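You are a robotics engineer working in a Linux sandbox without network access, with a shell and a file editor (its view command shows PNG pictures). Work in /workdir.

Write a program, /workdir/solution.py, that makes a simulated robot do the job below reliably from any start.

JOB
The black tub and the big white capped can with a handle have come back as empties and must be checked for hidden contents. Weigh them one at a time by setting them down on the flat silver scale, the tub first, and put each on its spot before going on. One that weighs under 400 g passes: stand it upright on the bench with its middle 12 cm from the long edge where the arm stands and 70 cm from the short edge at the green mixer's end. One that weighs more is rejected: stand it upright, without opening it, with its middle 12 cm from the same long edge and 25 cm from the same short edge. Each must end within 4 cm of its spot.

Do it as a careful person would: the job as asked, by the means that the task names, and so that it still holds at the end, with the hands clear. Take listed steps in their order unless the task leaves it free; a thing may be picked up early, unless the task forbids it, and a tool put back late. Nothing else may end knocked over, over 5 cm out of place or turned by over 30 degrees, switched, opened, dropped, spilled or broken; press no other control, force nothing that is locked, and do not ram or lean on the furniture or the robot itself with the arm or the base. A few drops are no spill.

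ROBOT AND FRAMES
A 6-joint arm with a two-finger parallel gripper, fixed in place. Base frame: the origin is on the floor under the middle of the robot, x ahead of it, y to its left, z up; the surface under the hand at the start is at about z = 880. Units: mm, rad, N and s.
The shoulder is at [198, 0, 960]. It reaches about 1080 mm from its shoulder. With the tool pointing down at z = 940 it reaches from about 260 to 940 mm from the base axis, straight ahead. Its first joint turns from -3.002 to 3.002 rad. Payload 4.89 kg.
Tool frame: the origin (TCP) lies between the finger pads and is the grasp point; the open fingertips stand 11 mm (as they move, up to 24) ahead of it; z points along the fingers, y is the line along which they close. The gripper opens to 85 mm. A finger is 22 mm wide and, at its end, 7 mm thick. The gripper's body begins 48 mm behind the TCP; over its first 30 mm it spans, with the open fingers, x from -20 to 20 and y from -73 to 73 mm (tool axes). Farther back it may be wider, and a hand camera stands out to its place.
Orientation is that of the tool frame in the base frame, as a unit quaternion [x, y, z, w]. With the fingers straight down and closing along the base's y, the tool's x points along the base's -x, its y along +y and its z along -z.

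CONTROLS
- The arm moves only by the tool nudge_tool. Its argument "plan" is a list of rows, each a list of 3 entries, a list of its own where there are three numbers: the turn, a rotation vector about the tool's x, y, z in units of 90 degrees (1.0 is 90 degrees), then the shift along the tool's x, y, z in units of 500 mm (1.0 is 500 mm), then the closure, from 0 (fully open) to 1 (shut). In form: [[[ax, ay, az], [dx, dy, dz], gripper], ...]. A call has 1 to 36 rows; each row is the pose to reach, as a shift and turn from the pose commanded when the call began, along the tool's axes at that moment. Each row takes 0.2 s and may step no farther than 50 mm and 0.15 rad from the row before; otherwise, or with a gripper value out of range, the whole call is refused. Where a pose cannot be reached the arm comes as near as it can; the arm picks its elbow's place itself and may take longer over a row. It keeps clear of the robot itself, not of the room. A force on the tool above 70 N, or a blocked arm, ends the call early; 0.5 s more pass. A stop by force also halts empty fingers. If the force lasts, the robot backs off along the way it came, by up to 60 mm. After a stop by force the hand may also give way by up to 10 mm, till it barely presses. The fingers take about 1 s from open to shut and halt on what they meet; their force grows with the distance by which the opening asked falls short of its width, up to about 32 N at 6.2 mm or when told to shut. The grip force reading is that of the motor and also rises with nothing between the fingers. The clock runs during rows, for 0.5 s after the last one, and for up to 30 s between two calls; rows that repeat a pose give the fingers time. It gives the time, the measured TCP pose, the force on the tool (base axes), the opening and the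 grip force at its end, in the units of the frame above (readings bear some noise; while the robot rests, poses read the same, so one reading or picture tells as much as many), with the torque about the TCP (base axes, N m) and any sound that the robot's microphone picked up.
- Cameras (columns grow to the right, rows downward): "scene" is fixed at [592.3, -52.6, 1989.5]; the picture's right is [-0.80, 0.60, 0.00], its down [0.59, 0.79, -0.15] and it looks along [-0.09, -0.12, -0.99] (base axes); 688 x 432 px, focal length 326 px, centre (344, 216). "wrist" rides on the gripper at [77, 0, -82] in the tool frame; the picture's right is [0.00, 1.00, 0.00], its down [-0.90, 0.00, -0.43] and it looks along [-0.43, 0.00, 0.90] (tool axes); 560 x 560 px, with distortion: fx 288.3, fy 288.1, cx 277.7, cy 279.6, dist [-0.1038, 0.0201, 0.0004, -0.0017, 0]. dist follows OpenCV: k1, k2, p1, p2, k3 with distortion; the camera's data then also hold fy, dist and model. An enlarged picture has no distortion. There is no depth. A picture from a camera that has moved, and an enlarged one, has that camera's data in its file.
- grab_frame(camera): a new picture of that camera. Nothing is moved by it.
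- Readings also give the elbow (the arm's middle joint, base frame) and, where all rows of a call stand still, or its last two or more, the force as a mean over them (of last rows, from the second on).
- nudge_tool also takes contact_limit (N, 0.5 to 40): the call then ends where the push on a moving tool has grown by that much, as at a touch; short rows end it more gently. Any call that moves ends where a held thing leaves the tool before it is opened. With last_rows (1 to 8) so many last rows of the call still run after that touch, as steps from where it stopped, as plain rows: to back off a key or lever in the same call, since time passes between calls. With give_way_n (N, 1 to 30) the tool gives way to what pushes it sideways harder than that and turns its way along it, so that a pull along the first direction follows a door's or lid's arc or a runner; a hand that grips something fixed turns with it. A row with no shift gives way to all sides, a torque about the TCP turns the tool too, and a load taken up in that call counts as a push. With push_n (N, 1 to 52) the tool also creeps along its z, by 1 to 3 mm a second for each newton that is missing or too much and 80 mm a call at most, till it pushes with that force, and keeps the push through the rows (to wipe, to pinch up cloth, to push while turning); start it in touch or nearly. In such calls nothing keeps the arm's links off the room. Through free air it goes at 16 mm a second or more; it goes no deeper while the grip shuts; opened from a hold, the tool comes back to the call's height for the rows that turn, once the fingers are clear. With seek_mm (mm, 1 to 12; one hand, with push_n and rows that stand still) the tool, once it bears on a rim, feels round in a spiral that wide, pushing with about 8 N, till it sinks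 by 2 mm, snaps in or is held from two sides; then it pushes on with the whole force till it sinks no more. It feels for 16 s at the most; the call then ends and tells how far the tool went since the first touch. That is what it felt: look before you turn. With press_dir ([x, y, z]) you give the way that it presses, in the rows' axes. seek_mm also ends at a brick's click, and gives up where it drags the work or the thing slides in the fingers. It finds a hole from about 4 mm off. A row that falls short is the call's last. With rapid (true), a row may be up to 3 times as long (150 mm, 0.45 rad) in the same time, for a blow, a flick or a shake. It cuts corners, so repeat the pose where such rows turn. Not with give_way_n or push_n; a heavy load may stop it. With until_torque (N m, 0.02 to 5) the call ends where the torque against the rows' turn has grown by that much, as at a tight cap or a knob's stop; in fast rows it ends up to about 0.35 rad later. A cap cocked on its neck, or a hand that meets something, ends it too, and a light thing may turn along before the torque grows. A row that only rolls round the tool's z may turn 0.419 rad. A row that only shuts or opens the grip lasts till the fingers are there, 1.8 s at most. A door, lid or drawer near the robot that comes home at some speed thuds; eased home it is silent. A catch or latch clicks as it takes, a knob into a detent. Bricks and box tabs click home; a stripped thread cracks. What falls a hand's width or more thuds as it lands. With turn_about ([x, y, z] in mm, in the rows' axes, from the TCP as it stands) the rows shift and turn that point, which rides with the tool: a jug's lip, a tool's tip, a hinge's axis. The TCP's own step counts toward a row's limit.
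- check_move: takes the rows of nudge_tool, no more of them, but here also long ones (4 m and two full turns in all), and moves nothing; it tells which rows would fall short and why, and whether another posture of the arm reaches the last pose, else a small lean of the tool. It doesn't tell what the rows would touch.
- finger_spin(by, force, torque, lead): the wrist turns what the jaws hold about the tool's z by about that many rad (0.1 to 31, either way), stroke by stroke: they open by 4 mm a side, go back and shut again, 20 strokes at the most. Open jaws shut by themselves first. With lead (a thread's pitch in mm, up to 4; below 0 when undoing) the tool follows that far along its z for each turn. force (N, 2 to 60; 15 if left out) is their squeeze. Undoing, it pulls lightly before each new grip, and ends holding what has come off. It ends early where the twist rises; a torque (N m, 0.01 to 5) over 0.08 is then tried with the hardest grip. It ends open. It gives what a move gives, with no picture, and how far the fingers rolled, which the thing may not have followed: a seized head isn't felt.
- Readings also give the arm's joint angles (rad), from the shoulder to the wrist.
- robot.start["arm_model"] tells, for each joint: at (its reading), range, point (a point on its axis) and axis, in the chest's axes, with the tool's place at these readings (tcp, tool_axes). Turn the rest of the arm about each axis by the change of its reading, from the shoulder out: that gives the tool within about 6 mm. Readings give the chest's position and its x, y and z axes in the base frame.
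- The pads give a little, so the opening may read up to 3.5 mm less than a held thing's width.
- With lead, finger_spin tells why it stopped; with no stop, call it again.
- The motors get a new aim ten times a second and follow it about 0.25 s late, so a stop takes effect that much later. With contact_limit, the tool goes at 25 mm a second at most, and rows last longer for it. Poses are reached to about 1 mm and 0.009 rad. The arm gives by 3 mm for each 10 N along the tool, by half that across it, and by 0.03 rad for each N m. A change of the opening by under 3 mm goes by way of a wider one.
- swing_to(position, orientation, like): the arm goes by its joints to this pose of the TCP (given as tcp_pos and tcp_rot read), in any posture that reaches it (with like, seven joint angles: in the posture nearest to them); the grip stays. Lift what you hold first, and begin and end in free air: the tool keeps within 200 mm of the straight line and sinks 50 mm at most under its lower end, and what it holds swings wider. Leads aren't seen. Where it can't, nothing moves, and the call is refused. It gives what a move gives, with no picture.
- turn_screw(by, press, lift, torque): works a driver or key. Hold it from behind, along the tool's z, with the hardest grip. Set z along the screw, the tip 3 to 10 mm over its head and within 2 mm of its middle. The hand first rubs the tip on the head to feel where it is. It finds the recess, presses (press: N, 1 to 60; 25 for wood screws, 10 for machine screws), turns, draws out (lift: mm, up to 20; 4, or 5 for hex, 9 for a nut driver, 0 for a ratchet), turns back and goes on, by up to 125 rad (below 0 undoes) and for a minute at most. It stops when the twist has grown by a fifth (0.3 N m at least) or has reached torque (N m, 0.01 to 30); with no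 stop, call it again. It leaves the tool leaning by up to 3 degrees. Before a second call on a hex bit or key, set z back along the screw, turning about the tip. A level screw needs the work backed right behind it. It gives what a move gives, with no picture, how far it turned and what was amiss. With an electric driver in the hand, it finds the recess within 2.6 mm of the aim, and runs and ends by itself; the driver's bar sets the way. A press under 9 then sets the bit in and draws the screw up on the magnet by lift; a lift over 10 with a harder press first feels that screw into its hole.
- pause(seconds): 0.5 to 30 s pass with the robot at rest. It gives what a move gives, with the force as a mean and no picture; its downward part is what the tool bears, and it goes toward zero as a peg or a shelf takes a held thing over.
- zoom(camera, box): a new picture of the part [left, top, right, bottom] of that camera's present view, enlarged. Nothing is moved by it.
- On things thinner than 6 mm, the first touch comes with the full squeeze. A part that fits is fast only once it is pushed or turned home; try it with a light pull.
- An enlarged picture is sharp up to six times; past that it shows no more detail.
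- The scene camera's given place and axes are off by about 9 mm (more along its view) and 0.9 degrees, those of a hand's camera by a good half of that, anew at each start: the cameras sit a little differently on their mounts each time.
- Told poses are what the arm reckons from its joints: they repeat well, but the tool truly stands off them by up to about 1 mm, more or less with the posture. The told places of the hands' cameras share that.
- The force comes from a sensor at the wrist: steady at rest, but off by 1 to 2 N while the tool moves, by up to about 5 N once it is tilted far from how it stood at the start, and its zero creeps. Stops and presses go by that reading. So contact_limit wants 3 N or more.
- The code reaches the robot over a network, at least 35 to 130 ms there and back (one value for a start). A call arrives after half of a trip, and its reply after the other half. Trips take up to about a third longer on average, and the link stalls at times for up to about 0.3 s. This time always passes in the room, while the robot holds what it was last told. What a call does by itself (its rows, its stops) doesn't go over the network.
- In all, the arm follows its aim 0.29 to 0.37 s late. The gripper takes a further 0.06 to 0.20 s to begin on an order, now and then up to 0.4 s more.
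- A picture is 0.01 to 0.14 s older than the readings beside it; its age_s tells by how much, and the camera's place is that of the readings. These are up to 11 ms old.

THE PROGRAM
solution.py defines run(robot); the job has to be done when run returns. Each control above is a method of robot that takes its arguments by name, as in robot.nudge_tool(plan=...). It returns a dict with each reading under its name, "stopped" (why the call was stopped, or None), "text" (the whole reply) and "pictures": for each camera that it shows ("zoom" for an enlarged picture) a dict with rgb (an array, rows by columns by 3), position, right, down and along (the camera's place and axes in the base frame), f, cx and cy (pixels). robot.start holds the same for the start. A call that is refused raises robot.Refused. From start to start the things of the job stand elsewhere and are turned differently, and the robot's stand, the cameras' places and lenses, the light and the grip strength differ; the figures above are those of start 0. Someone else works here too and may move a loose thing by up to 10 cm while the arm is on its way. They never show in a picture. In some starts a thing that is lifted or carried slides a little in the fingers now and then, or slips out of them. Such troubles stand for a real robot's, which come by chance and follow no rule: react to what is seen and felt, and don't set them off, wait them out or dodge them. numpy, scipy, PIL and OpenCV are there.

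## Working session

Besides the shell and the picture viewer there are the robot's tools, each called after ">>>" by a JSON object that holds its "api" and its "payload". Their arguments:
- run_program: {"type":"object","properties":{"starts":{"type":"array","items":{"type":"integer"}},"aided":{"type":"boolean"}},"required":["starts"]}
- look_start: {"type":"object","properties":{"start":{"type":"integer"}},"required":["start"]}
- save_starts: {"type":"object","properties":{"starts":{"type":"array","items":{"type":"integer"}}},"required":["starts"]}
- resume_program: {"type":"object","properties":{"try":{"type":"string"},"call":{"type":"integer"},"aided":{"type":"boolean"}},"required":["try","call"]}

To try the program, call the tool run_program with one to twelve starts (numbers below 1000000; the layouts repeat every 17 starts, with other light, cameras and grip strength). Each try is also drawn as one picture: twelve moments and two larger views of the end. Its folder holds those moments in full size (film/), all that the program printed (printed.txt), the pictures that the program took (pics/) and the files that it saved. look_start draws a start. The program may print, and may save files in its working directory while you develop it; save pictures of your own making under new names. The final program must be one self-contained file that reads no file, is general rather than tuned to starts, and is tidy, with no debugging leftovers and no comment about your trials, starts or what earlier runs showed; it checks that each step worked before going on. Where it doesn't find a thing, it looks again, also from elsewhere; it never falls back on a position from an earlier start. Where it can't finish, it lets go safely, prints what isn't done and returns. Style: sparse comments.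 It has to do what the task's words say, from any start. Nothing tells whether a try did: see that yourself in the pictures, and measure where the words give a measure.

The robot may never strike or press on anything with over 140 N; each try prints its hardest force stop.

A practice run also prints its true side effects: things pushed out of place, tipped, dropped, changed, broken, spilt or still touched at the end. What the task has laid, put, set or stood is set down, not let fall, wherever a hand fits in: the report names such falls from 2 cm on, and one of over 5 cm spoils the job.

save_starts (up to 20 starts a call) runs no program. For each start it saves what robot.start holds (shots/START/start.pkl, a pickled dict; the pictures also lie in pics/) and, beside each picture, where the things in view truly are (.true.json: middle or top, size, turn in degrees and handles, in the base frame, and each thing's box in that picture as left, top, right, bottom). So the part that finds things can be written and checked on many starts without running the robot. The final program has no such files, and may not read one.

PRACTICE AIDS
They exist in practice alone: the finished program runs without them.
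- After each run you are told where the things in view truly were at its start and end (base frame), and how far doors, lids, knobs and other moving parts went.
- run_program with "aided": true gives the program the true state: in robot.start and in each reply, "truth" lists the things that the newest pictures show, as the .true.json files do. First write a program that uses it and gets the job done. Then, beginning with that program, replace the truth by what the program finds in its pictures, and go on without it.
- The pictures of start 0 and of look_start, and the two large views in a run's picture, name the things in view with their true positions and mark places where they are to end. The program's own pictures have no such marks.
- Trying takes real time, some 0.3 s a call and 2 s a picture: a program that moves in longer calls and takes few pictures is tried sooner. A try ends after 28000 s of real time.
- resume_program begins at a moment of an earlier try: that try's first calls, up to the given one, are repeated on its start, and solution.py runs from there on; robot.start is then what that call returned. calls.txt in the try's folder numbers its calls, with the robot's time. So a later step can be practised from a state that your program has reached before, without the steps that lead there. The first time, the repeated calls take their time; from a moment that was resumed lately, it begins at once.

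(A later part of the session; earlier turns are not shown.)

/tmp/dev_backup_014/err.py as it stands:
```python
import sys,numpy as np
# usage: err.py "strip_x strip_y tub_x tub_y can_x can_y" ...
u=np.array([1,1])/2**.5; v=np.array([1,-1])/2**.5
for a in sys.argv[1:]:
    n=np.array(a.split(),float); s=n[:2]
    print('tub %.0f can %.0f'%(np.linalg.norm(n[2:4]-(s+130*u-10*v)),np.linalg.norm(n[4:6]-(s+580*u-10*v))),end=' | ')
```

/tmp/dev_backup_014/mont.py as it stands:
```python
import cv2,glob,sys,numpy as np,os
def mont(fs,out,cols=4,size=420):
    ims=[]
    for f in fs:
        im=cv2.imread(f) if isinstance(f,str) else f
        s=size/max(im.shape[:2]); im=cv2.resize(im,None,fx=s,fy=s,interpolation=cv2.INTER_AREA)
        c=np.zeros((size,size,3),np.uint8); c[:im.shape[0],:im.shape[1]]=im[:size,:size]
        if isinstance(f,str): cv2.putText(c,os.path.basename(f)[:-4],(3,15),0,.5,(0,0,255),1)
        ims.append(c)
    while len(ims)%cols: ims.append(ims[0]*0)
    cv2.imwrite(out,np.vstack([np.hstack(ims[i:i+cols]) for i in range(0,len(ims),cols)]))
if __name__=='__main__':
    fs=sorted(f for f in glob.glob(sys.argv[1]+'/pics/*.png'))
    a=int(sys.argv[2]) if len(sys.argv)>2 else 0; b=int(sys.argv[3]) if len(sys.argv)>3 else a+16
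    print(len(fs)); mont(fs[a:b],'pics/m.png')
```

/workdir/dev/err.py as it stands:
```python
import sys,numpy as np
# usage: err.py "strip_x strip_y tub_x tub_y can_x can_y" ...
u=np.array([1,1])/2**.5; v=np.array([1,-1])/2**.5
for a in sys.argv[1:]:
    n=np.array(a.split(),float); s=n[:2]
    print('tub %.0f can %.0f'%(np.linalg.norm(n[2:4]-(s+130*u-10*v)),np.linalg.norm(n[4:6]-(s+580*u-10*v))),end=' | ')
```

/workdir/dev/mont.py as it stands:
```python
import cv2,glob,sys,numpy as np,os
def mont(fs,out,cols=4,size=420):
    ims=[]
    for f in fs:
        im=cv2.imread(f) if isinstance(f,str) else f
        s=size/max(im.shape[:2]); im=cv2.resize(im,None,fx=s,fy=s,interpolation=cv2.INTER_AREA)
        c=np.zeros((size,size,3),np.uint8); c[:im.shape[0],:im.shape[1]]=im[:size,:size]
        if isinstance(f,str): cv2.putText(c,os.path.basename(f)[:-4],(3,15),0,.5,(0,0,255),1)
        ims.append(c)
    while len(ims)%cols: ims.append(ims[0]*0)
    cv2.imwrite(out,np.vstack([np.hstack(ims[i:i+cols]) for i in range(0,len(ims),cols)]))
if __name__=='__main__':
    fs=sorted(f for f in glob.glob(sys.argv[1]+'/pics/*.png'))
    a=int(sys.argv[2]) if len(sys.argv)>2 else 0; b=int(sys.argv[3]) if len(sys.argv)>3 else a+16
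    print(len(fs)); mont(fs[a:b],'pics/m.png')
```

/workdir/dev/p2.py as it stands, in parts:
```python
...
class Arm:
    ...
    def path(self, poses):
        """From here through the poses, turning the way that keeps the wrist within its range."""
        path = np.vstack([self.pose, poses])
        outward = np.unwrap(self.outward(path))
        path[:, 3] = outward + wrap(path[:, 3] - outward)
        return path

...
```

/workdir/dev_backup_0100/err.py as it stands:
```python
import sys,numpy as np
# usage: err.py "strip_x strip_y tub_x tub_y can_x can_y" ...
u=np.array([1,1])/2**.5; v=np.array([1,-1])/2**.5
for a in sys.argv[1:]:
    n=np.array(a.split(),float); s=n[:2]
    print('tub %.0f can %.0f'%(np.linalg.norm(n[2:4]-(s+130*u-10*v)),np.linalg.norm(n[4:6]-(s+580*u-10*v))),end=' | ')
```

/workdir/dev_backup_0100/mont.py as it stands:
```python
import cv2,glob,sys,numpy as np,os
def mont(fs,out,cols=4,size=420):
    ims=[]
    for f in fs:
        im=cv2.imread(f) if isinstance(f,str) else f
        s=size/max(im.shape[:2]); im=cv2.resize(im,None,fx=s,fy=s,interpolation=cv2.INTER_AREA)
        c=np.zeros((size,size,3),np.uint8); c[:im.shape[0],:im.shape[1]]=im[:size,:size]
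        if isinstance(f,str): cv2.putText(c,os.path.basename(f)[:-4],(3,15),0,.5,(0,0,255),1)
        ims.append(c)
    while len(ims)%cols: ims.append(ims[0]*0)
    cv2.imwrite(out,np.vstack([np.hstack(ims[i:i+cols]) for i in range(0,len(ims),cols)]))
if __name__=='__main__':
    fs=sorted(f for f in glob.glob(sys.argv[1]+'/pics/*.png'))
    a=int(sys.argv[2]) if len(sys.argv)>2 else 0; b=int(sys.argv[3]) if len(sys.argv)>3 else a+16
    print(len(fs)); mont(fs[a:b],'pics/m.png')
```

>>> {"api": "run_program", "payload": {"starts": [301,302,303,304,305,306,307,308,309,310,311,312]}}

```text
start 301: the program ran to its end; ended at 356 s after 260 calls; force stops 0; side effects: none; picture: runs/026_start301/film.png
truly, at the start (base frame, mm): mortar tub middle [285.0, -390.0, 928.0], turned -35.0 degrees; kitchen scale pan top [570.0, -457.0, 898.0], turned -135.0 degrees; bench front strip top [301.0, -343.0, 880.0], turned -135.0 degrees; deionised water jug middle [511.0, -44.0, 1014.0], turned -135.0 degrees; lid middle [511.0, -44.0, 1140.0], turned -135.0 degrees; kitchen scale tare button middle [450.0, -428.0, 899.0], slid to -0.0 (shut 0.0, open 2.0); dosing cup middle [653.0, -299.0, 923.0], turned -135.0 degrees
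truly, at the end (base frame, mm): mortar tub middle [390.0, -247.0, 928.0], turned -42.0 degrees; kitchen scale pan top [570.0, -457.0, 898.0], turned -135.0 degrees; bench front strip top [301.0, -343.0, 880.0], turned -135.0 degrees; deionised water jug middle [710.0, 73.0, 1014.0], turned -118.0 degrees; lid middle [710.0, 73.0, 1140.0], turned -118.0 degrees; mixer switch middle [938.0, -4.0, 1157.0], turned to -60.0 degrees (shut -60.0, open 60.0); measuring jug middle [716.0, -137.0, 952.0], turned 45.0 degrees; mixer head middle [1050.0, -117.0, 1180.0], slid to 0.0 (shut 0.0, open 170.0)
truly, parts that move: kitchen scale tare button slides from 0 (shut) to 2 (open) mm: -0 at the start, -0 to -0 on the way, -0 at the end; mixer switch turns from -60 (shut) to 60 (open) degrees: -60 at the start, -60 to -60 on the way, -60 at the end; mixer head slides from 0 (shut) to 170 (open) mm: 0 at the start, 0 to 0 on the way, 0 at the end; belt start button slides from 0 (shut) to 4 (open) mm: -0 at the start, -0 to -0 on the way, -0 at the end; belt direction switch turns from -35 (shut) to 35 (open) degrees: -35 at the start, -35 to -35 on the way, -35 at the end; plasticiser pump slides from 0 (shut) to 13 (open) mm: -0 at the start, -0 to -0 on the way, -0 at the end; belt stop button slides from 0 (shut) to 4 (open) mm: -0 at the start, -0 to -0 on the way, -0 at the end; belt speed switch turns from -35 (shut) to 35 (open) degrees: -35 at the start, -35 to -35 on the way, -35 at the end
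The tub weighs 140 g: passed.
The can weighs 1590 g: rejected.
Both are weighed and stand on their spots.

start 302: the program ran to its end; ended at 415 s after 284 calls; force stops 0; side effects: none; picture: runs/026_start302/film.png
truly, at the start (base frame, mm): mortar tub middle [291.0, -404.0, 928.0], turned -153.0 degrees; kitchen scale pan top [620.0, -516.0, 898.0], turned -135.0 degrees; bench front strip top [265.0, -378.0, 880.0], turned -135.0 degrees; deionised water jug middle [588.0, -93.0, 1014.0], turned -29.0 degrees; lid middle [588.0, -93.0, 1140.0], turned -29.0 degrees; measuring jug middle [766.0, -196.0, 952.0], turned 45.0 degrees
truly, at the end (base frame, mm): mortar tub middle [354.0, -280.0, 928.0], turned -148.0 degrees; kitchen scale pan top [619.0, -516.0, 898.0], turned -135.0 degrees; bench front strip top [265.0, -378.0, 880.0], turned -135.0 degrees; deionised water jug middle [672.0, 36.0, 1014.0], turned -73.0 degrees; lid middle [672.0, 36.0, 1140.0], turned -73.0 degrees; mixer switch middle [902.0, -39.0, 1157.0], turned to -60.0 degrees (shut -60.0, open 60.0); mixer head middle [1015.0, -152.0, 1180.0], slid to 0.0 (shut 0.0, open 170.0); measuring jug middle [766.0, -196.0, 952.0], turned 45.0 degrees
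truly, parts that move: kitchen scale tare button slides from 0 (shut) to 2 (open) mm: -0 at the start, -0 to -0 on the way, -0 at the end; plasticiser pump slides from 0 (shut) to 13 (open) mm: -0 at the start, -0 to -0 on the way, -0 at the end; mixer switch turns from -60 (shut) to 60 (open) degrees: -60 at the start, -60 to -60 on the way, -60 at the end; mixer head slides from 0 (shut) to 170 (open) mm: 0 at the start, 0 to 0 on the way, 0 at the end; mixer paddle turns from 0 (shut) to 360 (open) degrees: -0 at the start, -0 to -0 on the way, -0 at the end; belt start button slides from 0 (shut) to 4 (open) mm: -0 at the start, -0 to -0 on the way, -0 at the end
The tub weighs 140 g: passed.
The can weighs 1590 g: rejected.
Both are weighed and stand on their spots.

start 303: the program ran to its end; ended at 382 s after 264 calls; force stops 0; side effects: none; picture: runs/026_start303/film.png
truly, at the start (base frame, mm): mortar tub middle [317.0, -393.0, 928.0], turned 132.0 degrees; kitchen scale pan top [595.0, -541.0, 898.0], turned -135.0 degrees; bench front strip top [301.0, -343.0, 880.0], turned -135.0 degrees; deionised water jug middle [566.0, -38.0, 1014.0], turned 92.0 degrees; belt start button middle [211.0, -714.0, 943.0], slid to -0.0 (shut 0.0, open 4.0); gauging trowel middle [-88.0, -696.0, 908.0], turned -135.0 degrees; belt stop button middle [164.0, -761.0, 943.0], slid to -0.0 (shut 0.0, open 4.0); belt direction switch middle [255.0, -759.0, 944.0], turned to -35.0 degrees (shut -35.0, open 35.0); kitchen scale tare button middle [475.0, -513.0, 899.0], slid to -0.0 (shut 0.0, open 2.0)
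truly, at the end (base frame, mm): mortar tub middle [386.0, -245.0, 928.0], turned -174.0 degrees; kitchen scale pan top [595.0, -541.0, 898.0], turned -135.0 degrees; bench front strip top [301.0, -343.0, 880.0], turned -135.0 degrees; deionised water jug middle [707.0, 75.0, 1014.0], turned 91.0 degrees; lid middle [707.0, 75.0, 1140.0], turned 91.0 degrees; mixer switch middle [938.0, -4.0, 1157.0], turned to -60.0 degrees (shut -60.0, open 60.0); mixer head middle [1050.0, -117.0, 1180.0], slid to 0.0 (shut 0.0, open 170.0)
truly, parts that move: belt start button slides from 0 (shut) to 4 (open) mm: -0 at the start, -0 to -0 on the way, -0 at the end; belt stop button slides from 0 (shut) to 4 (open) mm: -0 at the start, -0 to -0 on the way, -0 at the end; belt direction switch turns from -35 (shut) to 35 (open) degrees: -35 at the start, -35 to -35 on the way, -35 at the end; kitchen scale tare button slides from 0 (shut) to 2 (open) mm: -0 at the start, -0 to -0 on the way, -0 at the end; mixer switch turns from -60 (shut) to 60 (open) degrees: -60 at the start, -60 to -60 on the way, -60 at the end; mixer head slides from 0 (shut) to 170 (open) mm: 0 at the start, 0 to 0 on the way, 0 at the end; plasticiser pump slides from 0 (shut) to 13 (open) mm: -0 at the start, -0 to -0 on the way, -0 at the end; emergency stop slides from 0 (shut) to 7 (open) mm: 0 at the start, 0 to 0 on the way, 0 at the end
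The tub weighs 140 g: passed.
The can weighs 1590 g: rejected.
Both are weighed and stand on their spots.

start 304: the program ran to its end; ended at 423 s after 284 calls; force stops 0; side effects: none; picture: runs/026_start304/film.png
truly, at the start (base frame, mm): mortar tub middle [178.0, -443.0, 928.0], turned 52.0 degrees; kitchen scale pan top [646.0, -532.0, 898.0], turned -135.0 degrees; bench front strip top [265.0, -308.0, 880.0], turned -135.0 degrees; deionised water jug middle [513.0, -78.0, 1014.0], turned -102.0 degrees; lid middle [513.0, -78.0, 1140.0], turned -102.0 degrees; measuring jug middle [792.0, -212.0, 952.0], turned 45.0 degrees; mixer switch middle [902.0, 31.0, 1157.0], turned to -60.0 degrees (shut -60.0, open 60.0); dosing cup middle [728.0, -375.0, 923.0], turned -135.0 degrees; mixer head middle [1015.0, -81.0, 1180.0], slid to 0.0 (shut 0.0, open 170.0); mixer paddle middle [955.0, -21.0, 977.0], turned to -0.0 degrees (shut 0.0, open 360.0)
truly, at the end (base frame, mm): mortar tub middle [351.0, -210.0, 928.0], turned 50.0 degrees; kitchen scale pan top [646.0, -532.0, 898.0], turned -135.0 degrees; bench front strip top [265.0, -308.0, 880.0], turned -135.0 degrees; deionised water jug middle [671.0, 107.0, 1014.0], turned -102.0 degrees; lid middle [671.0, 107.0, 1140.0], turned -102.0 degrees; mixer switch middle [902.0, 31.0, 1157.0], turned to -60.0 degrees (shut -60.0, open 60.0); mixer head middle [1015.0, -81.0, 1180.0], slid to 0.0 (shut 0.0, open 170.0)
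truly, parts that move: mixer switch turns from -60 (shut) to 60 (open) degrees: -60 at the start, -60 to -60 on the way, -60 at the end; mixer head slides from 0 (shut) to 170 (open) mm: 0 at the start, 0 to 0 on the way, 0 at the end; mixer paddle turns from 0 (shut) to 360 (open) degrees: -0 at the start, -0 to -0 on the way, -0 at the end; kitchen scale tare button slides from 0 (shut) to 2 (open) mm: -0 at the start, -0 to -0 on the way, -0 at the end; plasticiser pump slides from 0 (shut) to 13 (open) mm: -0 at the start, -0 to -0 on the way, -0 at the end; belt start button slides from 0 (shut) to 4 (open) mm: -0 at the start, -0 to -0 on the way, -0 at the end; belt direction switch turns from -35 (shut) to 35 (open) degrees: -35 at the start, -35 to -35 on the way, -35 at the end; belt stop button slides from 0 (shut) to 4 (open) mm: -0 at the start, -0 to -0 on the way, -0 at the end
The tub weighs 140 g: passed.
The can weighs 1590 g: rejected.
Both are weighed and stand on their spots.

start 305: the program ran to its end; ended at 388 s after 268 calls; force stops 0; side effects: none; picture: runs/026_start305/film.png
truly, at the start (base frame, mm): mortar tub middle [390.0, -456.0, 928.0], turned 22.0 degrees; kitchen scale pan top [730.0, -616.0, 898.0], turned -135.0 degrees; bench front strip top [336.0, -378.0, 880.0], turned -135.0 degrees; deionised water jug middle [597.0, -138.0, 1014.0], turned 32.0 degrees; lid middle [597.0, -138.0, 1140.0], turned 32.0 degrees; kitchen scale tare button middle [610.0, -588.0, 899.0], slid to -0.0 (shut 0.0, open 2.0)
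truly, at the end (base frame, mm): mortar tub middle [424.0, -280.0, 928.0], turned 68.0 degrees; kitchen scale pan top [730.0, -616.0, 898.0], turned -135.0 degrees; bench front strip top [336.0, -378.0, 880.0], turned -135.0 degrees; deionised water jug middle [741.0, 41.0, 1014.0], turned 62.0 degrees; lid middle [741.0, 41.0, 1140.0], turned 62.0 degrees; mixer switch middle [973.0, -39.0, 1157.0], turned to -60.0 degrees (shut -60.0, open 60.0); mixer head middle [1086.0, -152.0, 1180.0], slid to 0.0 (shut 0.0, open 170.0)
truly, parts that move: kitchen scale tare button slides from 0 (shut) to 2 (open) mm: -0 at the start, -0 to -0 on the way, -0 at the end; mixer switch turns from -60 (shut) to 60 (open) degrees: -60 at the start, -60 to -60 on the way, -60 at the end; plasticiser pump slides from 0 (shut) to 13 (open) mm: -0 at the start, -0 to -0 on the way, -0 at the end; belt start button slides from 0 (shut) to 4 (open) mm: -0 at the start, -0 to -0 on the way, -0 at the end; belt direction switch turns from -35 (shut) to 35 (open) degrees: -35 at the start, -35 to -35 on the way, -35 at the end; belt stop button slides from 0 (shut) to 4 (open) mm: -0 at the start, -0 to -0 on the way, -0 at the end; belt speed switch turns from -35 (shut) to 35 (open) degrees: -35 at the start, -35 to -35 on the way, -35 at the end; emergency stop slides from 0 (shut) to 7 (open) mm: 0 at the start, 0 to 0 on the way, 0 at the end
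The tub weighs 140 g: passed.
The can weighs 1590 g: rejected.
Both are weighed and stand on their spots.

start 306: the program ran to its end; ended at 373 s after 270 calls; force stops 0; side effects: none; picture: runs/026_start306/film.png
truly, at the start (base frame, mm): mortar tub middle [344.0, -260.0, 928.0], turned -94.0 degrees; kitchen scale pan top [721.0, -537.0, 898.0], turned -135.0 degrees; bench front strip top [336.0, -308.0, 880.0], turned -135.0 degrees; deionised water jug middle [747.0, 13.0, 1014.0], turned -87.0 degrees; lid middle [747.0, 13.0, 1140.0], turned -87.0 degrees
truly, at the end (base frame, mm): mortar tub middle [422.0, -210.0, 928.0], turned -94.0 degrees; kitchen scale pan top [721.0, -537.0, 898.0], turned -135.0 degrees; bench front strip top [336.0, -308.0, 880.0], turned -135.0 degrees; deionised water jug middle [743.0, 106.0, 1014.0], turned -178.0 degrees; lid middle [743.0, 106.0, 1140.0], turned -178.0 degrees; mixer switch middle [973.0, 31.0, 1157.0], turned to -60.0 degrees (shut -60.0, open 60.0); mixer head middle [1086.0, -82.0, 1180.0], slid to 0.0 (shut 0.0, open 170.0)
truly, parts that move: kitchen scale tare button slides from 0 (shut) to 2 (open) mm: -0 at the start, -0 to -0 on the way, -0 at the end; mixer switch turns from -60 (shut) to 60 (open) degrees: -60 at the start, -60 to -60 on the way, -60 at the end; belt start button slides from 0 (shut) to 4 (open) mm: -0 at the start, -0 to -0 on the way, -0 at the end; belt direction switch turns from -35 (shut) to 35 (open) degrees: -35 at the start, -35 to -35 on the way, -35 at the end; plasticiser pump slides from 0 (shut) to 13 (open) mm: -0 at the start, -0 to -0 on the way, -0 at the end; emergency stop slides from 0 (shut) to 7 (open) mm: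 0 at the start, 0 to 0 on the way, 0 at the end; mixer head slides from 0 (shut) to 170 (open) mm: 0 at the start, 0 to 0 on the way, 0 at the end; mixer paddle turns from 0 (shut) to 360 (open) degrees: -0 at the start, -0 to -0 on the way, -0 at the end
The tub weighs 140 g: passed.
The can weighs 1590 g: rejected.
Both are weighed and stand on their spots.

start 307: the program ran to its end; ended at 400 s after 296 calls; force stops 0; side effects: none; picture: runs/026_start307/film.png
truly, at the start (base frame, mm): mortar tub middle [135.0, -477.0, 928.0], turned -152.0 degrees; kitchen scale pan top [569.0, -496.0, 898.0], turned -135.0 degrees; bench front strip top [265.0, -308.0, 880.0], turned -135.0 degrees; deionised water jug middle [625.0, 2.0, 1014.0], turned 19.0 degrees; lid middle [625.0, 2.0, 1140.0], turned 19.0 degrees
truly, at the end (base frame, mm): mortar tub middle [356.0, -212.0, 928.0], turned -148.0 degrees; kitchen scale pan top [569.0, -496.0, 898.0], turned -135.0 degrees; bench front strip top [265.0, -308.0, 880.0], turned -135.0 degrees; deionised water jug middle [672.0, 107.0, 1014.0], turned 78.0 degrees; lid middle [672.0, 107.0, 1140.0], turned 78.0 degrees; mixer switch middle [902.0, 31.0, 1157.0], turned to -60.0 degrees (shut -60.0, open 60.0); mixer head middle [1015.0, -81.0, 1180.0], slid to 0.0 (shut 0.0, open 170.0); measuring jug middle [715.0, -175.0, 952.0], turned 45.0 degrees
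truly, parts that move: kitchen scale tare button slides from 0 (shut) to 2 (open) mm: -0 at the start, -0 to -0 on the way, -0 at the end; plasticiser pump slides from 0 (shut) to 13 (open) mm: -0 at the start, -0 to -0 on the way, -0 at the end; mixer switch turns from -60 (shut) to 60 (open) degrees: -60 at the start, -60 to -60 on the way, -60 at the end; mixer head slides from 0 (shut) to 170 (open) mm: 0 at the start, 0 to 0 on the way, 0 at the end; mixer paddle turns from 0 (shut) to 360 (open) degrees: -0 at the start, -0 to -0 on the way, -0 at the end; belt start button slides from 0 (shut) to 4 (open) mm: -0 at the start, -0 to -0 on the way, -0 at the end; belt stop button slides from 0 (shut) to 4 (open) mm: -0 at the start, -0 to -0 on the way, -0 at the end; belt direction switch turns from -35 (shut) to 35 (open) degrees: -35 at the start, -35 to -35 on the way, -35 at the end
The tub weighs 140 g: passed.
The can weighs 1590 g: rejected.
Both are weighed and stand on their spots.

start 308: the program ran to its end; ended at 388 s after 280 calls; force stops 0; side effects: none; picture: runs/026_start308/film.png
truly, at the start (base frame, mm): mortar tub middle [124.0, -545.0, 928.0], turned 33.0 degrees; kitchen scale pan top [533.0, -490.0, 898.0], turned -135.0 degrees; bench front strip top [230.0, -343.0, 880.0], turned -135.0 degrees; deionised water jug middle [573.0, -39.0, 1014.0], turned 27.0 degrees; kitchen scale tare button middle [413.0, -462.0, 899.0], slid to -0.0 (shut 0.0, open 2.0); lid middle [573.0, -39.0, 1140.0], turned 27.0 degrees; kitchen scale middle [520.0, -477.0, 889.0], turned -135.0 degrees
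truly, at the end (base frame, mm): mortar tub middle [316.0, -241.0, 928.0], turned 33.0 degrees; kitchen scale pan top [533.0, -490.0, 898.0], turned -135.0 degrees; bench front strip top [230.0, -343.0, 880.0], turned -135.0 degrees; deionised water jug middle [633.0, 74.0, 1014.0], turned 87.0 degrees; lid middle [633.0, 74.0, 1140.0], turned 87.0 degrees; mixer switch middle [867.0, -4.0, 1157.0], turned to -60.0 degrees (shut -60.0, open 60.0); measuring jug middle [679.0, -170.0, 952.0], turned 45.0 degrees; mixer head middle [980.0, -117.0, 1180.0], slid to 0.0 (shut 0.0, open 170.0)
truly, parts that move: kitchen scale tare button slides from 0 (shut) to 2 (open) mm: -0 at the start, -0 to -0 on the way, -0 at the end; plasticiser pump slides from 0 (shut) to 13 (open) mm: -0 at the start, -0 to -0 on the way, -0 at the end; mixer switch turns from -60 (shut) to 60 (open) degrees: -60 at the start, -60 to -60 on the way, -60 at the end; mixer head slides from 0 (shut) to 170 (open) mm: 0 at the start, 0 to 0 on the way, 0 at the end; mixer paddle turns from 0 (shut) to 360 (open) degrees: -0 at the start, -0 to -0 on the way, -0 at the end; belt start button slides from 0 (shut) to 4 (open) mm: -0 at the start, -0 to -0 on the way, -0 at the end; belt direction switch turns from -35 (shut) to 35 (open) degrees: -35 at the start, -35 to -35 on the way, -35 at the end; belt stop button slides from 0 (shut) to 4 (open) mm: -0 at the start, -0 to -0 on the way, -0 at the end
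The tub weighs 140 g: passed.
The can weighs 1590 g: rejected.
Both are weighed and stand on their spots.

start 309: the program ran to its end; ended at 374 s after 268 calls; force stops 0; side effects: none; picture: runs/026_start309/film.png
truly, at the start (base frame, mm): mortar tub middle [200.0, -484.0, 928.0], turned 131.0 degrees; kitchen scale pan top [598.0, -537.0, 898.0], turned -135.0 degrees; bench front strip top [301.0, -343.0, 880.0], turned -135.0 degrees; deionised water jug middle [593.0, -170.0, 1014.0], turned -133.0 degrees; lid middle [593.0, -170.0, 1140.0], turned -133.0 degrees; measuring jug middle [744.0, -217.0, 952.0], turned 45.0 degrees; mixer switch middle [938.0, -4.0, 1157.0], turned to -60.0 degrees (shut -60.0, open 60.0)
truly, at the end (base frame, mm): mortar tub middle [386.0, -245.0, 928.0], turned 137.0 degrees; kitchen scale pan top [598.0, -537.0, 898.0], turned -135.0 degrees; bench front strip top [301.0, -343.0, 880.0], turned -135.0 degrees; deionised water jug middle [705.0, 70.0, 1014.0], turned -119.0 degrees; lid middle [705.0, 70.0, 1140.0], turned -119.0 degrees; mixer switch middle [938.0, -4.0, 1157.0], turned to -60.0 degrees (shut -60.0, open 60.0); mixer head middle [1050.0, -117.0, 1180.0], slid to 0.0 (shut 0.0, open 170.0); measuring jug middle [744.0, -217.0, 952.0], turned 45.0 degrees
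truly, parts that move: mixer switch turns from -60 (shut) to 60 (open) degrees: -60 at the start, -60 to -60 on the way, -60 at the end; kitchen scale tare button slides from 0 (shut) to 2 (open) mm: -0 at the start, -0 to -0 on the way, -0 at the end; mixer head slides from 0 (shut) to 170 (open) mm: 0 at the start, 0 to 0 on the way, 0 at the end; belt start button slides from 0 (shut) to 4 (open) mm: -0 at the start, -0 to -0 on the way, -0 at the end; belt direction switch turns from -35 (shut) to 35 (open) degrees: -35 at the start, -35 to -35 on the way, -35 at the end; belt stop button slides from 0 (shut) to 4 (open) mm: -0 at the start, -0 to -0 on the way, -0 at the end; belt speed switch turns from -35 (shut) to 35 (open) degrees: -35 at the start, -35 to -35 on the way, -35 at the end; emergency stop slides from 0 (shut) to 7 (open) mm: 0 at the start, 0 to 0 on the way, 0 at the end
The tub weighs 140 g: passed.
The can weighs 1590 g: rejected.
Both are weighed and stand on their spots.

start 310: the program ran to its end; ended at 397 s after 287 calls; force stops 0; side effects: none; picture: runs/026_start310/film.png
truly, at the start (base frame, mm): mortar tub middle [358.0, -348.0, 928.0], turned 119.0 degrees; kitchen scale pan top [680.0, -496.0, 898.0], turned -135.0 degrees; bench front strip top [301.0, -272.0, 880.0], turned -135.0 degrees; deionised water jug middle [539.0, 13.0, 1014.0], turned -158.0 degrees; lid middle [539.0, 13.0, 1140.0], turned -158.0 degrees; measuring jug middle [826.0, -176.0, 952.0], turned 45.0 degrees
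truly, at the end (base frame, mm): mortar tub middle [389.0, -176.0, 928.0], turned 124.0 degrees; kitchen scale pan top [680.0, -496.0, 898.0], turned -135.0 degrees; bench front strip top [301.0, -272.0, 880.0], turned -135.0 degrees; deionised water jug middle [709.0, 140.0, 1014.0], turned -98.0 degrees; lid middle [709.0, 140.0, 1140.0], turned -98.0 degrees; mixer switch middle [938.0, 67.0, 1157.0], turned to -60.0 degrees (shut -60.0, open 60.0); mixer head middle [1050.0, -46.0, 1180.0], slid to 0.0 (shut 0.0, open 170.0)
truly, parts that move: kitchen scale tare button slides from 0 (shut) to 2 (open) mm: -0 at the start, -0 to -0 on the way, -0 at the end; mixer switch turns from -60 (shut) to 60 (open) degrees: -60 at the start, -60 to -60 on the way, -60 at the end; mixer head slides from 0 (shut) to 170 (open) mm: 0 at the start, 0 to 0 on the way, 0 at the end; plasticiser pump slides from 0 (shut) to 13 (open) mm: -0 at the start, -0 to -0 on the way, -0 at the end; belt start button slides from 0 (shut) to 4 (open) mm: -0 at the start, -0 to -0 on the way, -0 at the end; belt direction switch turns from -35 (shut) to 35 (open) degrees: -35 at the start, -35 to -35 on the way, -35 at the end; emergency stop slides from 0 (shut) to 7 (open) mm: 0 at the start, 0 to 0 on the way, 0 at the end; feed power switch turns from 0 (shut) to 90 (open) degrees: 90 at the start, 90 to 90 on the way, 90 at the end
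The tub weighs 140 g: passed.
The can weighs 1590 g: rejected.
Both are weighed and stand on their spots.

start 311: the program ran to its end; ended at 403 s after 278 calls; force stops 0; side effects: none; picture: runs/026_start311/film.png
truly, at the start (base frame, mm): mortar tub middle [167.0, -409.0, 928.0], turned -178.0 degrees; kitchen scale pan top [610.0, -568.0, 898.0], turned -135.0 degrees; bench front strip top [230.0, -343.0, 880.0], turned -135.0 degrees; deionised water jug middle [624.0, 25.0, 1014.0], turned 29.0 degrees; lid middle [624.0, 25.0, 1140.0], turned 29.0 degrees; mixer switch middle [867.0, -4.0, 1157.0], turned to -60.0 degrees (shut -60.0, open 60.0)
truly, at the end (base frame, mm): mortar tub middle [314.0, -247.0, 928.0], turned -179.0 degrees; kitchen scale pan top [610.0, -568.0, 898.0], turned -135.0 degrees; bench front strip top [230.0, -343.0, 880.0], turned -135.0 degrees; deionised water jug middle [636.0, 71.0, 1014.0], turned 13.0 degrees; lid middle [636.0, 71.0, 1140.0], turned 13.0 degrees; mixer switch middle [867.0, -4.0, 1157.0], turned to -60.0 degrees (shut -60.0, open 60.0); mixer head middle [980.0, -117.0, 1180.0], slid to 0.0 (shut 0.0, open 170.0)
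truly, parts that move: mixer switch turns from -60 (shut) to 60 (open) degrees: -60 at the start, -60 to -60 on the way, -60 at the end; kitchen scale tare button slides from 0 (shut) to 2 (open) mm: -0 at the start, -0 to -0 on the way, -0 at the end; plasticiser pump slides from 0 (shut) to 13 (open) mm: -0 at the start, -0 to -0 on the way, -0 at the end; mixer head slides from 0 (shut) to 170 (open) mm: 0 at the start, 0 to 0 on the way, 0 at the end; mixer paddle turns from 0 (shut) to 360 (open) degrees: -0 at the start, -0 to -0 on the way, -0 at the end; belt start button slides from 0 (shut) to 4 (open) mm: -0 at the start, -0 to -0 on the way, -0 at the end; belt direction switch turns from -35 (shut) to 35 (open) degrees: -35 at the start, -35 to -35 on the way, -35 at the end; belt stop button slides from 0 (shut) to 4 (open) mm: -0 at the start, -0 to -0 on the way, -0 at the end
The tub weighs 140 g: passed.
The can weighs 1590 g: rejected.
Both are weighed and stand on their spots.

start 312: the program ran to its end; ended at 397 s after 276 calls; force stops 0; side effects: none; picture: runs/026_start312/film.png
truly, at the start (base frame, mm): mortar tub middle [346.0, -408.0, 928.0], turned 154.0 degrees; kitchen scale pan top [629.0, -515.0, 898.0], turned -135.0 degrees; bench front strip top [336.0, -378.0, 880.0], turned -135.0 degrees; deionised water jug middle [622.0, -42.0, 1014.0], turned 3.0 degrees; lid middle [622.0, -42.0, 1140.0], turned 3.0 degrees; measuring jug middle [775.0, -195.0, 952.0], turned 45.0 degrees
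truly, at the end (base frame, mm): mortar tub middle [422.0, -280.0, 928.0], turned 149.0 degrees; kitchen scale pan top [629.0, -515.0, 898.0], turned -135.0 degrees; bench front strip top [336.0, -378.0, 880.0], turned -135.0 degrees; deionised water jug middle [742.0, 35.0, 1014.0], turned 32.0 degrees; lid middle [742.0, 35.0, 1140.0], turned 32.0 degrees; mixer switch middle [973.0, -39.0, 1157.0], turned to -60.0 degrees (shut -60.0, open 60.0); measuring jug middle [775.0, -195.0, 952.0], turned 45.0 degrees; mixer head middle [1086.0, -152.0, 1180.0], slid to 0.0 (shut 0.0, open 170.0)
truly, parts that move: kitchen scale tare button slides from 0 (shut) to 2 (open) mm: -0 at the start, -0 to -0 on the way, -0 at the end; mixer switch turns from -60 (shut) to 60 (open) degrees: -60 at the start, -60 to -60 on the way, -60 at the end; belt start button slides from 0 (shut) to 4 (open) mm: -0 at the start, -0 to -0 on the way, -0 at the end; belt direction switch turns from -35 (shut) to 35 (open) degrees: -35 at the start, -35 to -35 on the way, -35 at the end; plasticiser pump slides from 0 (shut) to 13 (open) mm: -0 at the start, -0 to -0 on the way, -0 at the end; mixer paddle turns from 0 (shut) to 360 (open) degrees: -0 at the start, -0 to -0 on the way, -0 at the end; mixer head slides from 0 (shut) to 170 (open) mm: 0 at the start, 0 to 0 on the way, 0 at the end
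The tub weighs 140 g: passed.
The can weighs 1590 g: rejected.
Both are weighed and stand on their spots.
```

```bash
cd /workdir && python3 dev/err.py "301 -343 390 -247 710 73" "265 -378 354 -280 672 36" "301 -343 386 -245 707 75" "265 -308 351 -210 671 107" "336 -378 424 -280 741 41" "336 -308 422 -210 743 106" "265 -308 356 -212 672 107" "230 -343 316 -241 633 74" "301 -343 386 -245 705 70" "301 -272 389 -176 709 140" "230 -343 314 -247 636 71" "336 -378 422 -280 742 35"; echo; cat > dev/grips.py <<'EOF'
import sys,glob,re
# G: grip and lift; LOST: a lift or stage followed at once by letting go; abort: approach broken off
for d in sorted(glob.glob('runs/%s_start*'%sys.argv[1])):
    L=[l.split() for l in open(d+'/calls.txt') if l.strip()]
    s=''.join({'check_move':'c','nudge_tool':'n','grab_frame':'g','pause':'p','zoom':'z'}[l[3]] for l in L)
    ev=[(m.start(),'Z') for m in re.finditer(r'gzgz',s)]
    for m in re.finditer(r'cn+gngnpnn(.*?nnn)c',s):
        ev.append((m.start(),'G' if m.group(1).endswith('pnnn') else 'LOST'))
    ev+=[(m.start(),'abort') for m in re.finditer(r'cn+gn?g?n?nnnc',s)]
    print(d[5:], ' '.join('%s@%.0f'%(k,float(L[i][1])) for i,k in sorted(ev)))
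EOF
python3 dev/grips.py 026; md5sum solution.py runs/026_start312/solution.py
```

```text
tub 5 can 6 | tub 4 can 5 | tub 1 can 3 | tub 2 can 4 | tub 3 can 3 | tub 2 can 5 | tub 7 can 5 | tub 3 can 0 | tub 1 can 4 | tub 4 can 7 | tub 3 can 4 | tub 2 can 5 | 
026_start301 Z@52 G@60 Z@111 G@118 Z@205 G@214 Z@271 G@278
026_start302 Z@55 G@64 Z@118 G@127 Z@222 LOST@231 G@269 Z@326 G@335
026_start303 Z@55 G@64 Z@117 G@125 Z@218 G@228 Z@288 G@297
026_start304 Z@57 G@67 Z@128 abort@136 G@159 Z@258 G@268 Z@329 G@338
026_start305 Z@54 G@62 Z@120 G@127 Z@224 G@233 Z@299 G@307
026_start306 Z@52 G@60 Z@115 G@122 Z@215 G@224 Z@286 G@294
026_start307 Z@54 abort@63 G@85 Z@143 G@150 Z@240 G@249 Z@314 G@322
026_start308 Z@52 abort@62 G@82 Z@138 G@146 Z@235 G@244 Z@306 G@314
026_start309 Z@54 G@64 Z@122 G@129 Z@222 G@231 Z@289 G@297
026_start310 Z@53 G@61 Z@117 abort@125 G@145 Z@239 G@249 Z@313 G@321
026_start311 Z@55 G@66 Z@127 G@135 Z@234 G@244 Z@311 G@320
026_start312 Z@54 G@62 Z@115 abort@122 G@144 Z@233 G@242 Z@310 G@318
e3d5100c1b7563fdf482aac0076654a3  solution.py
e3d5100c1b7563fdf482aac0076654a3  runs/026_start312/solution.py
```

View /workdir/runs/026_start304/film.png

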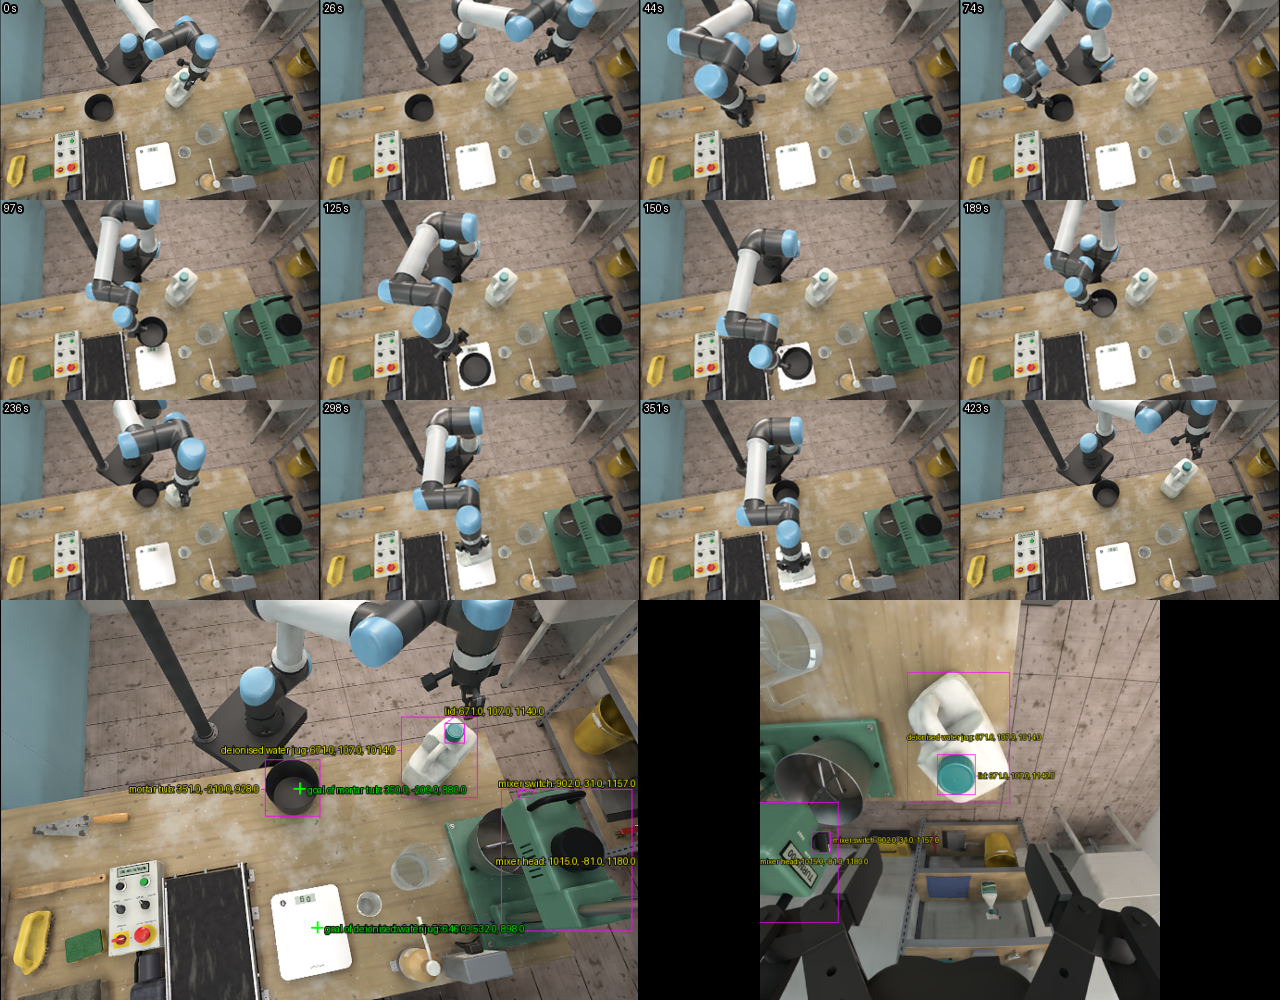

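>>> {"api": "run_program", "payload": {"starts": [313,314,315,316,317]}}

```text
start 313: the program ran to its end; ended at 360 s after 262 calls; force stops 0; side effects: none; picture: runs/027_start313/film.png
truly, at the start (base frame, mm): mortar tub middle [242.0, -519.0, 928.0], turned 162.0 degrees; kitchen scale pan top [573.0, -460.0, 898.0], turned -135.0 degrees; bench front strip top [301.0, -343.0, 880.0], turned -135.0 degrees; deionised water jug middle [537.0, 5.0, 1014.0], turned -134.0 degrees
truly, at the end (base frame, mm): mortar tub middle [387.0, -252.0, 928.0], turned 156.0 degrees; kitchen scale pan top [573.0, -460.0, 898.0], turned -135.0 degrees; bench front strip top [301.0, -343.0, 880.0], turned -135.0 degrees; deionised water jug middle [705.0, 73.0, 1014.0], turned -117.0 degrees; lid middle [705.0, 73.0, 1140.0], turned -117.0 degrees; mixer switch middle [938.0, -4.0, 1157.0], turned to -60.0 degrees (shut -60.0, open 60.0); measuring jug middle [719.0, -140.0, 952.0], turned 45.0 degrees; mixer head middle [1050.0, -117.0, 1180.0], slid to 0.0 (shut 0.0, open 170.0)
truly, parts that move: kitchen scale tare button slides from 0 (shut) to 2 (open) mm: -0 at the start, -0 to -0 on the way, -0 at the end; mixer switch turns from -60 (shut) to 60 (open) degrees: -60 at the start, -60 to -60 on the way, -60 at the end; mixer head slides from 0 (shut) to 170 (open) mm: 0 at the start, 0 to 0 on the way, 0 at the end; belt start button slides from 0 (shut) to 4 (open) mm: -0 at the start, -0 to -0 on the way, -0 at the end; belt direction switch turns from -35 (shut) to 35 (open) degrees: -35 at the start, -35 to -35 on the way, -35 at the end; belt stop button slides from 0 (shut) to 4 (open) mm: -0 at the start, -0 to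 -0 on the way, -0 at the end; emergency stop slides from 0 (shut) to 7 (open) mm: 0 at the start, 0 to 0 on the way, 0 at the end; belt speed switch turns from -35 (shut) to 35 (open) degrees: -35 at the start, -35 to -35 on the way, -35 at the end
The tub weighs 140 g: passed.
The can weighs 1590 g: rejected.
Both are weighed and stand on their spots.

start 314: the program ran to its end; ended at 426 s after 290 calls; force stops 0; side effects: none; picture: runs/027_start314/film.png
truly, at the start (base frame, mm): mortar tub middle [189.0, -440.0, 928.0], turned 131.0 degrees; kitchen scale pan top [598.0, -538.0, 898.0], turned -135.0 degrees; bench front strip top [301.0, -343.0, 880.0], turned -135.0 degrees; deionised water jug middle [612.0, 18.0, 1014.0], turned 96.0 degrees; lid middle [612.0, 18.0, 1140.0], turned 96.0 degrees
truly, at the end (base frame, mm): mortar tub middle [392.0, -246.0, 928.0], turned 132.0 degrees; kitchen scale pan top [598.0, -538.0, 898.0], turned -135.0 degrees; bench front strip top [301.0, -343.0, 880.0], turned -135.0 degrees; deionised water jug middle [709.0, 72.0, 1014.0], turned -8.0 degrees; lid middle [709.0, 72.0, 1140.0], turned -8.0 degrees; mixer switch middle [938.0, -4.0, 1157.0], turned to -60.0 degrees (shut -60.0, open 60.0); mixer head middle [1050.0, -117.0, 1180.0], slid to 0.0 (shut 0.0, open 170.0); measuring jug middle [744.0, -218.0, 952.0], turned 45.0 degrees
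truly, parts that move: kitchen scale tare button slides from 0 (shut) to 2 (open) mm: -0 at the start, -0 to -0 on the way, -0 at the end; mixer switch turns from -60 (shut) to 60 (open) degrees: -60 at the start, -60 to -60 on the way, -60 at the end; mixer head slides from 0 (shut) to 170 (open) mm: 0 at the start, 0 to 0 on the way, 0 at the end; belt start button slides from 0 (shut) to 4 (open) mm: -0 at the start, -0 to -0 on the way, -0 at the end; belt direction switch turns from -35 (shut) to 35 (open) degrees: -35 at the start, -35 to -35 on the way, -35 at the end; belt stop button slides from 0 (shut) to 4 (open) mm: -0 at the start, -0 to -0 on the way, -0 at the end; belt speed switch turns from -35 (shut) to 35 (open) degrees: -35 at the start, -35 to -35 on the way, -35 at the end; emergency stop slides from 0 (shut) to 7 (open) mm: 0 at the start, 0 to 0 on the way, 0 at the end
The tub weighs 140 g: passed.
The can weighs 1590 g: rejected.
Both are weighed and stand on their spots.

start 315: the program ran to its end; ended at 377 s after 272 calls; force stops 0; side effects: none; picture: runs/027_start315/film.png
truly, at the start (base frame, mm): mortar tub middle [147.0, -488.0, 928.0], turned -36.0 degrees; kitchen scale pan top [634.0, -521.0, 898.0], turned -135.0 degrees; bench front strip top [265.0, -308.0, 880.0], turned -135.0 degrees; deionised water jug middle [495.0, -4.0, 1014.0], turned 142.0 degrees; lid middle [495.0, -4.0, 1140.0], turned 142.0 degrees; measuring jug middle [780.0, -201.0, 952.0], turned 45.0 degrees
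truly, at the end (base frame, mm): mortar tub middle [352.0, -212.0, 928.0], turned -39.0 degrees; kitchen scale pan top [634.0, -521.0, 898.0], turned -135.0 degrees; bench front strip top [265.0, -308.0, 880.0], turned -135.0 degrees; deionised water jug middle [673.0, 107.0, 1014.0], turned 97.0 degrees; lid middle [673.0, 107.0, 1140.0], turned 97.0 degrees; mixer switch middle [902.0, 31.0, 1157.0], turned to -60.0 degrees (shut -60.0, open 60.0); mixer head middle [1015.0, -81.0, 1180.0], slid to 0.0 (shut 0.0, open 170.0)
truly, parts that move: kitchen scale tare button slides from 0 (shut) to 2 (open) mm: -0 at the start, -0 to -0 on the way, -0 at the end; plasticiser pump slides from 0 (shut) to 13 (open) mm: -0 at the start, -0 to -0 on the way, -0 at the end; mixer switch turns from -60 (shut) to 60 (open) degrees: -60 at the start, -60 to -60 on the way, -60 at the end; mixer head slides from 0 (shut) to 170 (open) mm: 0 at the start, 0 to 0 on the way, 0 at the end; mixer paddle turns from 0 (shut) to 360 (open) degrees: -0 at the start, -0 to -0 on the way, -0 at the end; belt start button slides from 0 (shut) to 4 (open) mm: -0 at the start, -0 to -0 on the way, -0 at the end; belt stop button slides from 0 (shut) to 4 (open) mm: -0 at the start, -0 to -0 on the way, -0 at the end; belt direction switch turns from -35 (shut) to 35 (open) degrees: -35 at the start, -35 to -35 on the way, -35 at the end
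The tub weighs 140 g: passed.
The can weighs 1590 g: rejected.
Both are weighed and stand on their spots.

start 316: the program ran to its end; ended at 452 s after 339 calls; force stops 0; side effects: none; picture: runs/027_start316/film.png
truly, at the start (base frame, mm): mortar tub middle [118.0, -470.0, 928.0], turned -38.0 degrees; kitchen scale pan top [592.0, -479.0, 898.0], turned -135.0 degrees; bench front strip top [301.0, -343.0, 880.0], turned -135.0 degrees; deionised water jug middle [663.0, -13.0, 1014.0], turned 63.0 degrees; lid middle [663.0, -13.0, 1140.0], turned 63.0 degrees; measuring jug middle [738.0, -159.0, 952.0], turned 45.0 degrees; dosing cup middle [675.0, -321.0, 923.0], turned -135.0 degrees
truly, at the end (base frame, mm): mortar tub middle [389.0, -247.0, 928.0], turned -38.0 degrees; kitchen scale pan top [592.0, -479.0, 898.0], turned -135.0 degrees; bench front strip top [301.0, -343.0, 880.0], turned -135.0 degrees; deionised water jug middle [706.0, 71.0, 1014.0], turned 108.0 degrees; lid middle [706.0, 71.0, 1140.0], turned 108.0 degrees; mixer switch middle [938.0, -4.0, 1157.0], turned to -60.0 degrees (shut -60.0, open 60.0); measuring jug middle [738.0, -159.0, 952.0], turned 45.0 degrees; mixer head middle [1050.0, -117.0, 1180.0], slid to 0.0 (shut 0.0, open 170.0)
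truly, parts that move: kitchen scale tare button slides from 0 (shut) to 2 (open) mm: -0 at the start, -0 to -0 on the way, -0 at the end; mixer switch turns from -60 (shut) to 60 (open) degrees: -60 at the start, -60 to -60 on the way, -60 at the end; mixer head slides from 0 (shut) to 170 (open) mm: 0 at the start, 0 to 0 on the way, 0 at the end; belt start button slides from 0 (shut) to 4 (open) mm: -0 at the start, -0 to -0 on the way, -0 at the end; belt stop button slides from 0 (shut) to 4 (open) mm: -0 at the start, -0 to -0 on the way, -0 at the end; belt direction switch turns from -35 (shut) to 35 (open) degrees: -35 at the start, -35 to -35 on the way, -35 at the end; belt speed switch turns from -35 (shut) to 35 (open) degrees: -35 at the start, -35 to -35 on the way, -35 at the end; emergency stop slides from 0 (shut) to 7 (open) mm: 0 at the start, 0 to 0 on the way, 0 at the end
The tub weighs 140 g: passed.
The can weighs 1590 g: rejected.
Both are weighed and stand on their spots.

start 317: the program ran to its end; ended at 439 s after 319 calls; force stops 0; side effects: none; picture: runs/027_start317/film.png
truly, at the start (base frame, mm): mortar tub middle [87.0, -558.0, 928.0], turned 146.0 degrees; kitchen scale pan top [560.0, -575.0, 898.0], turned -135.0 degrees; bench front strip top [265.0, -378.0, 880.0], turned -135.0 degrees; deionised water jug middle [610.0, -62.0, 1014.0], turned -109.0 degrees; lid middle [610.0, -62.0, 1140.0], turned -109.0 degrees; measuring jug middle [707.0, -255.0, 952.0], turned 45.0 degrees
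truly, at the end (base frame, mm): mortar tub middle [352.0, -280.0, 928.0], turned 146.0 degrees; kitchen scale pan top [560.0, -575.0, 898.0], turned -135.0 degrees; bench front strip top [265.0, -378.0, 880.0], turned -135.0 degrees; deionised water jug middle [671.0, 37.0, 1014.0], turned -109.0 degrees; lid middle [671.0, 37.0, 1140.0], turned -109.0 degrees; mixer switch middle [902.0, -39.0, 1157.0], turned to -60.0 degrees (shut -60.0, open 60.0); mixer head middle [1015.0, -152.0, 1180.0], slid to 0.0 (shut 0.0, open 170.0)
truly, parts that move: kitchen scale tare button slides from 0 (shut) to 2 (open) mm: -0 at the start, -0 to -0 on the way, -0 at the end; plasticiser pump slides from 0 (shut) to 13 (open) mm: -0 at the start, -0 to -0 on the way, -0 at the end; mixer switch turns from -60 (shut) to 60 (open) degrees: -60 at the start, -60 to -60 on the way, -60 at the end; mixer head slides from 0 (shut) to 170 (open) mm: 0 at the start, 0 to 0 on the way, 0 at the end; belt start button slides from 0 (shut) to 4 (open) mm: -0 at the start, -0 to -0 on the way, -0 at the end; belt stop button slides from 0 (shut) to 4 (open) mm: -0 at the start, -0 to -0 on the way, -0 at the end; belt direction switch turns from -35 (shut) to 35 (open) degrees: -35 at the start, -35 to -35 on the way, -35 at the end; belt speed switch turns from -35 (shut) to 35 (open) degrees: -35 at the start, -35 to -35 on the way, -35 at the end
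The tub weighs 140 g: passed.
The can weighs 1590 g: rejected.
Both are weighed and stand on their spots.
```

```bash
cd /workdir && cat > dev/around.py <<'EOF'
import sys,glob; sys.path.insert(0,'dev')
from mont import mont
def pics(d,t0,n):
    L=[l.split() for l in open(d+'/calls.txt') if l.strip()]
    shots=[float(l[1]) for l in L if l[3] in('grab_frame','zoom')]
    fs=sorted(glob.glob(d+'/pics/*.png'))[-len(shots):]
    return [f for f,t in zip(fs,shots) if t>t0][:n]
fs=[]
for a in sys.argv[1:]:
    d,t=a.split('@'); fs+=pics('runs/'+d,float(t),4)
mont(fs,'pics/m.png',8,190)
EOF
python3 dev/around.py 026_start302@236 026_start304@135 026_start307@62 026_start308@61 026_start310@124 026_start312@121; awk '$2>=230 && $2<=268{printf "%s:%s ", $2,substr($4,1,2)}' runs/026_start302/calls.txt
```

```text
230.0:nu 230.1:gr 230.7:ch 230.9:ch 231.0:ch 232.4:nu 232.5:gr 236.2:nu 236.3:gr 239.1:nu 240.3:pa 242.7:nu 243.8:nu 245.8:nu 245.9:gr 247.0:pa 252.0:nu 252.1:gr 255.4:nu 257.5:nu 258.7:nu 260.9:nu 261.0:ch 263.4:nu 263.6:gr 263.7:ch 267.7:nu 267.8:gr 
```

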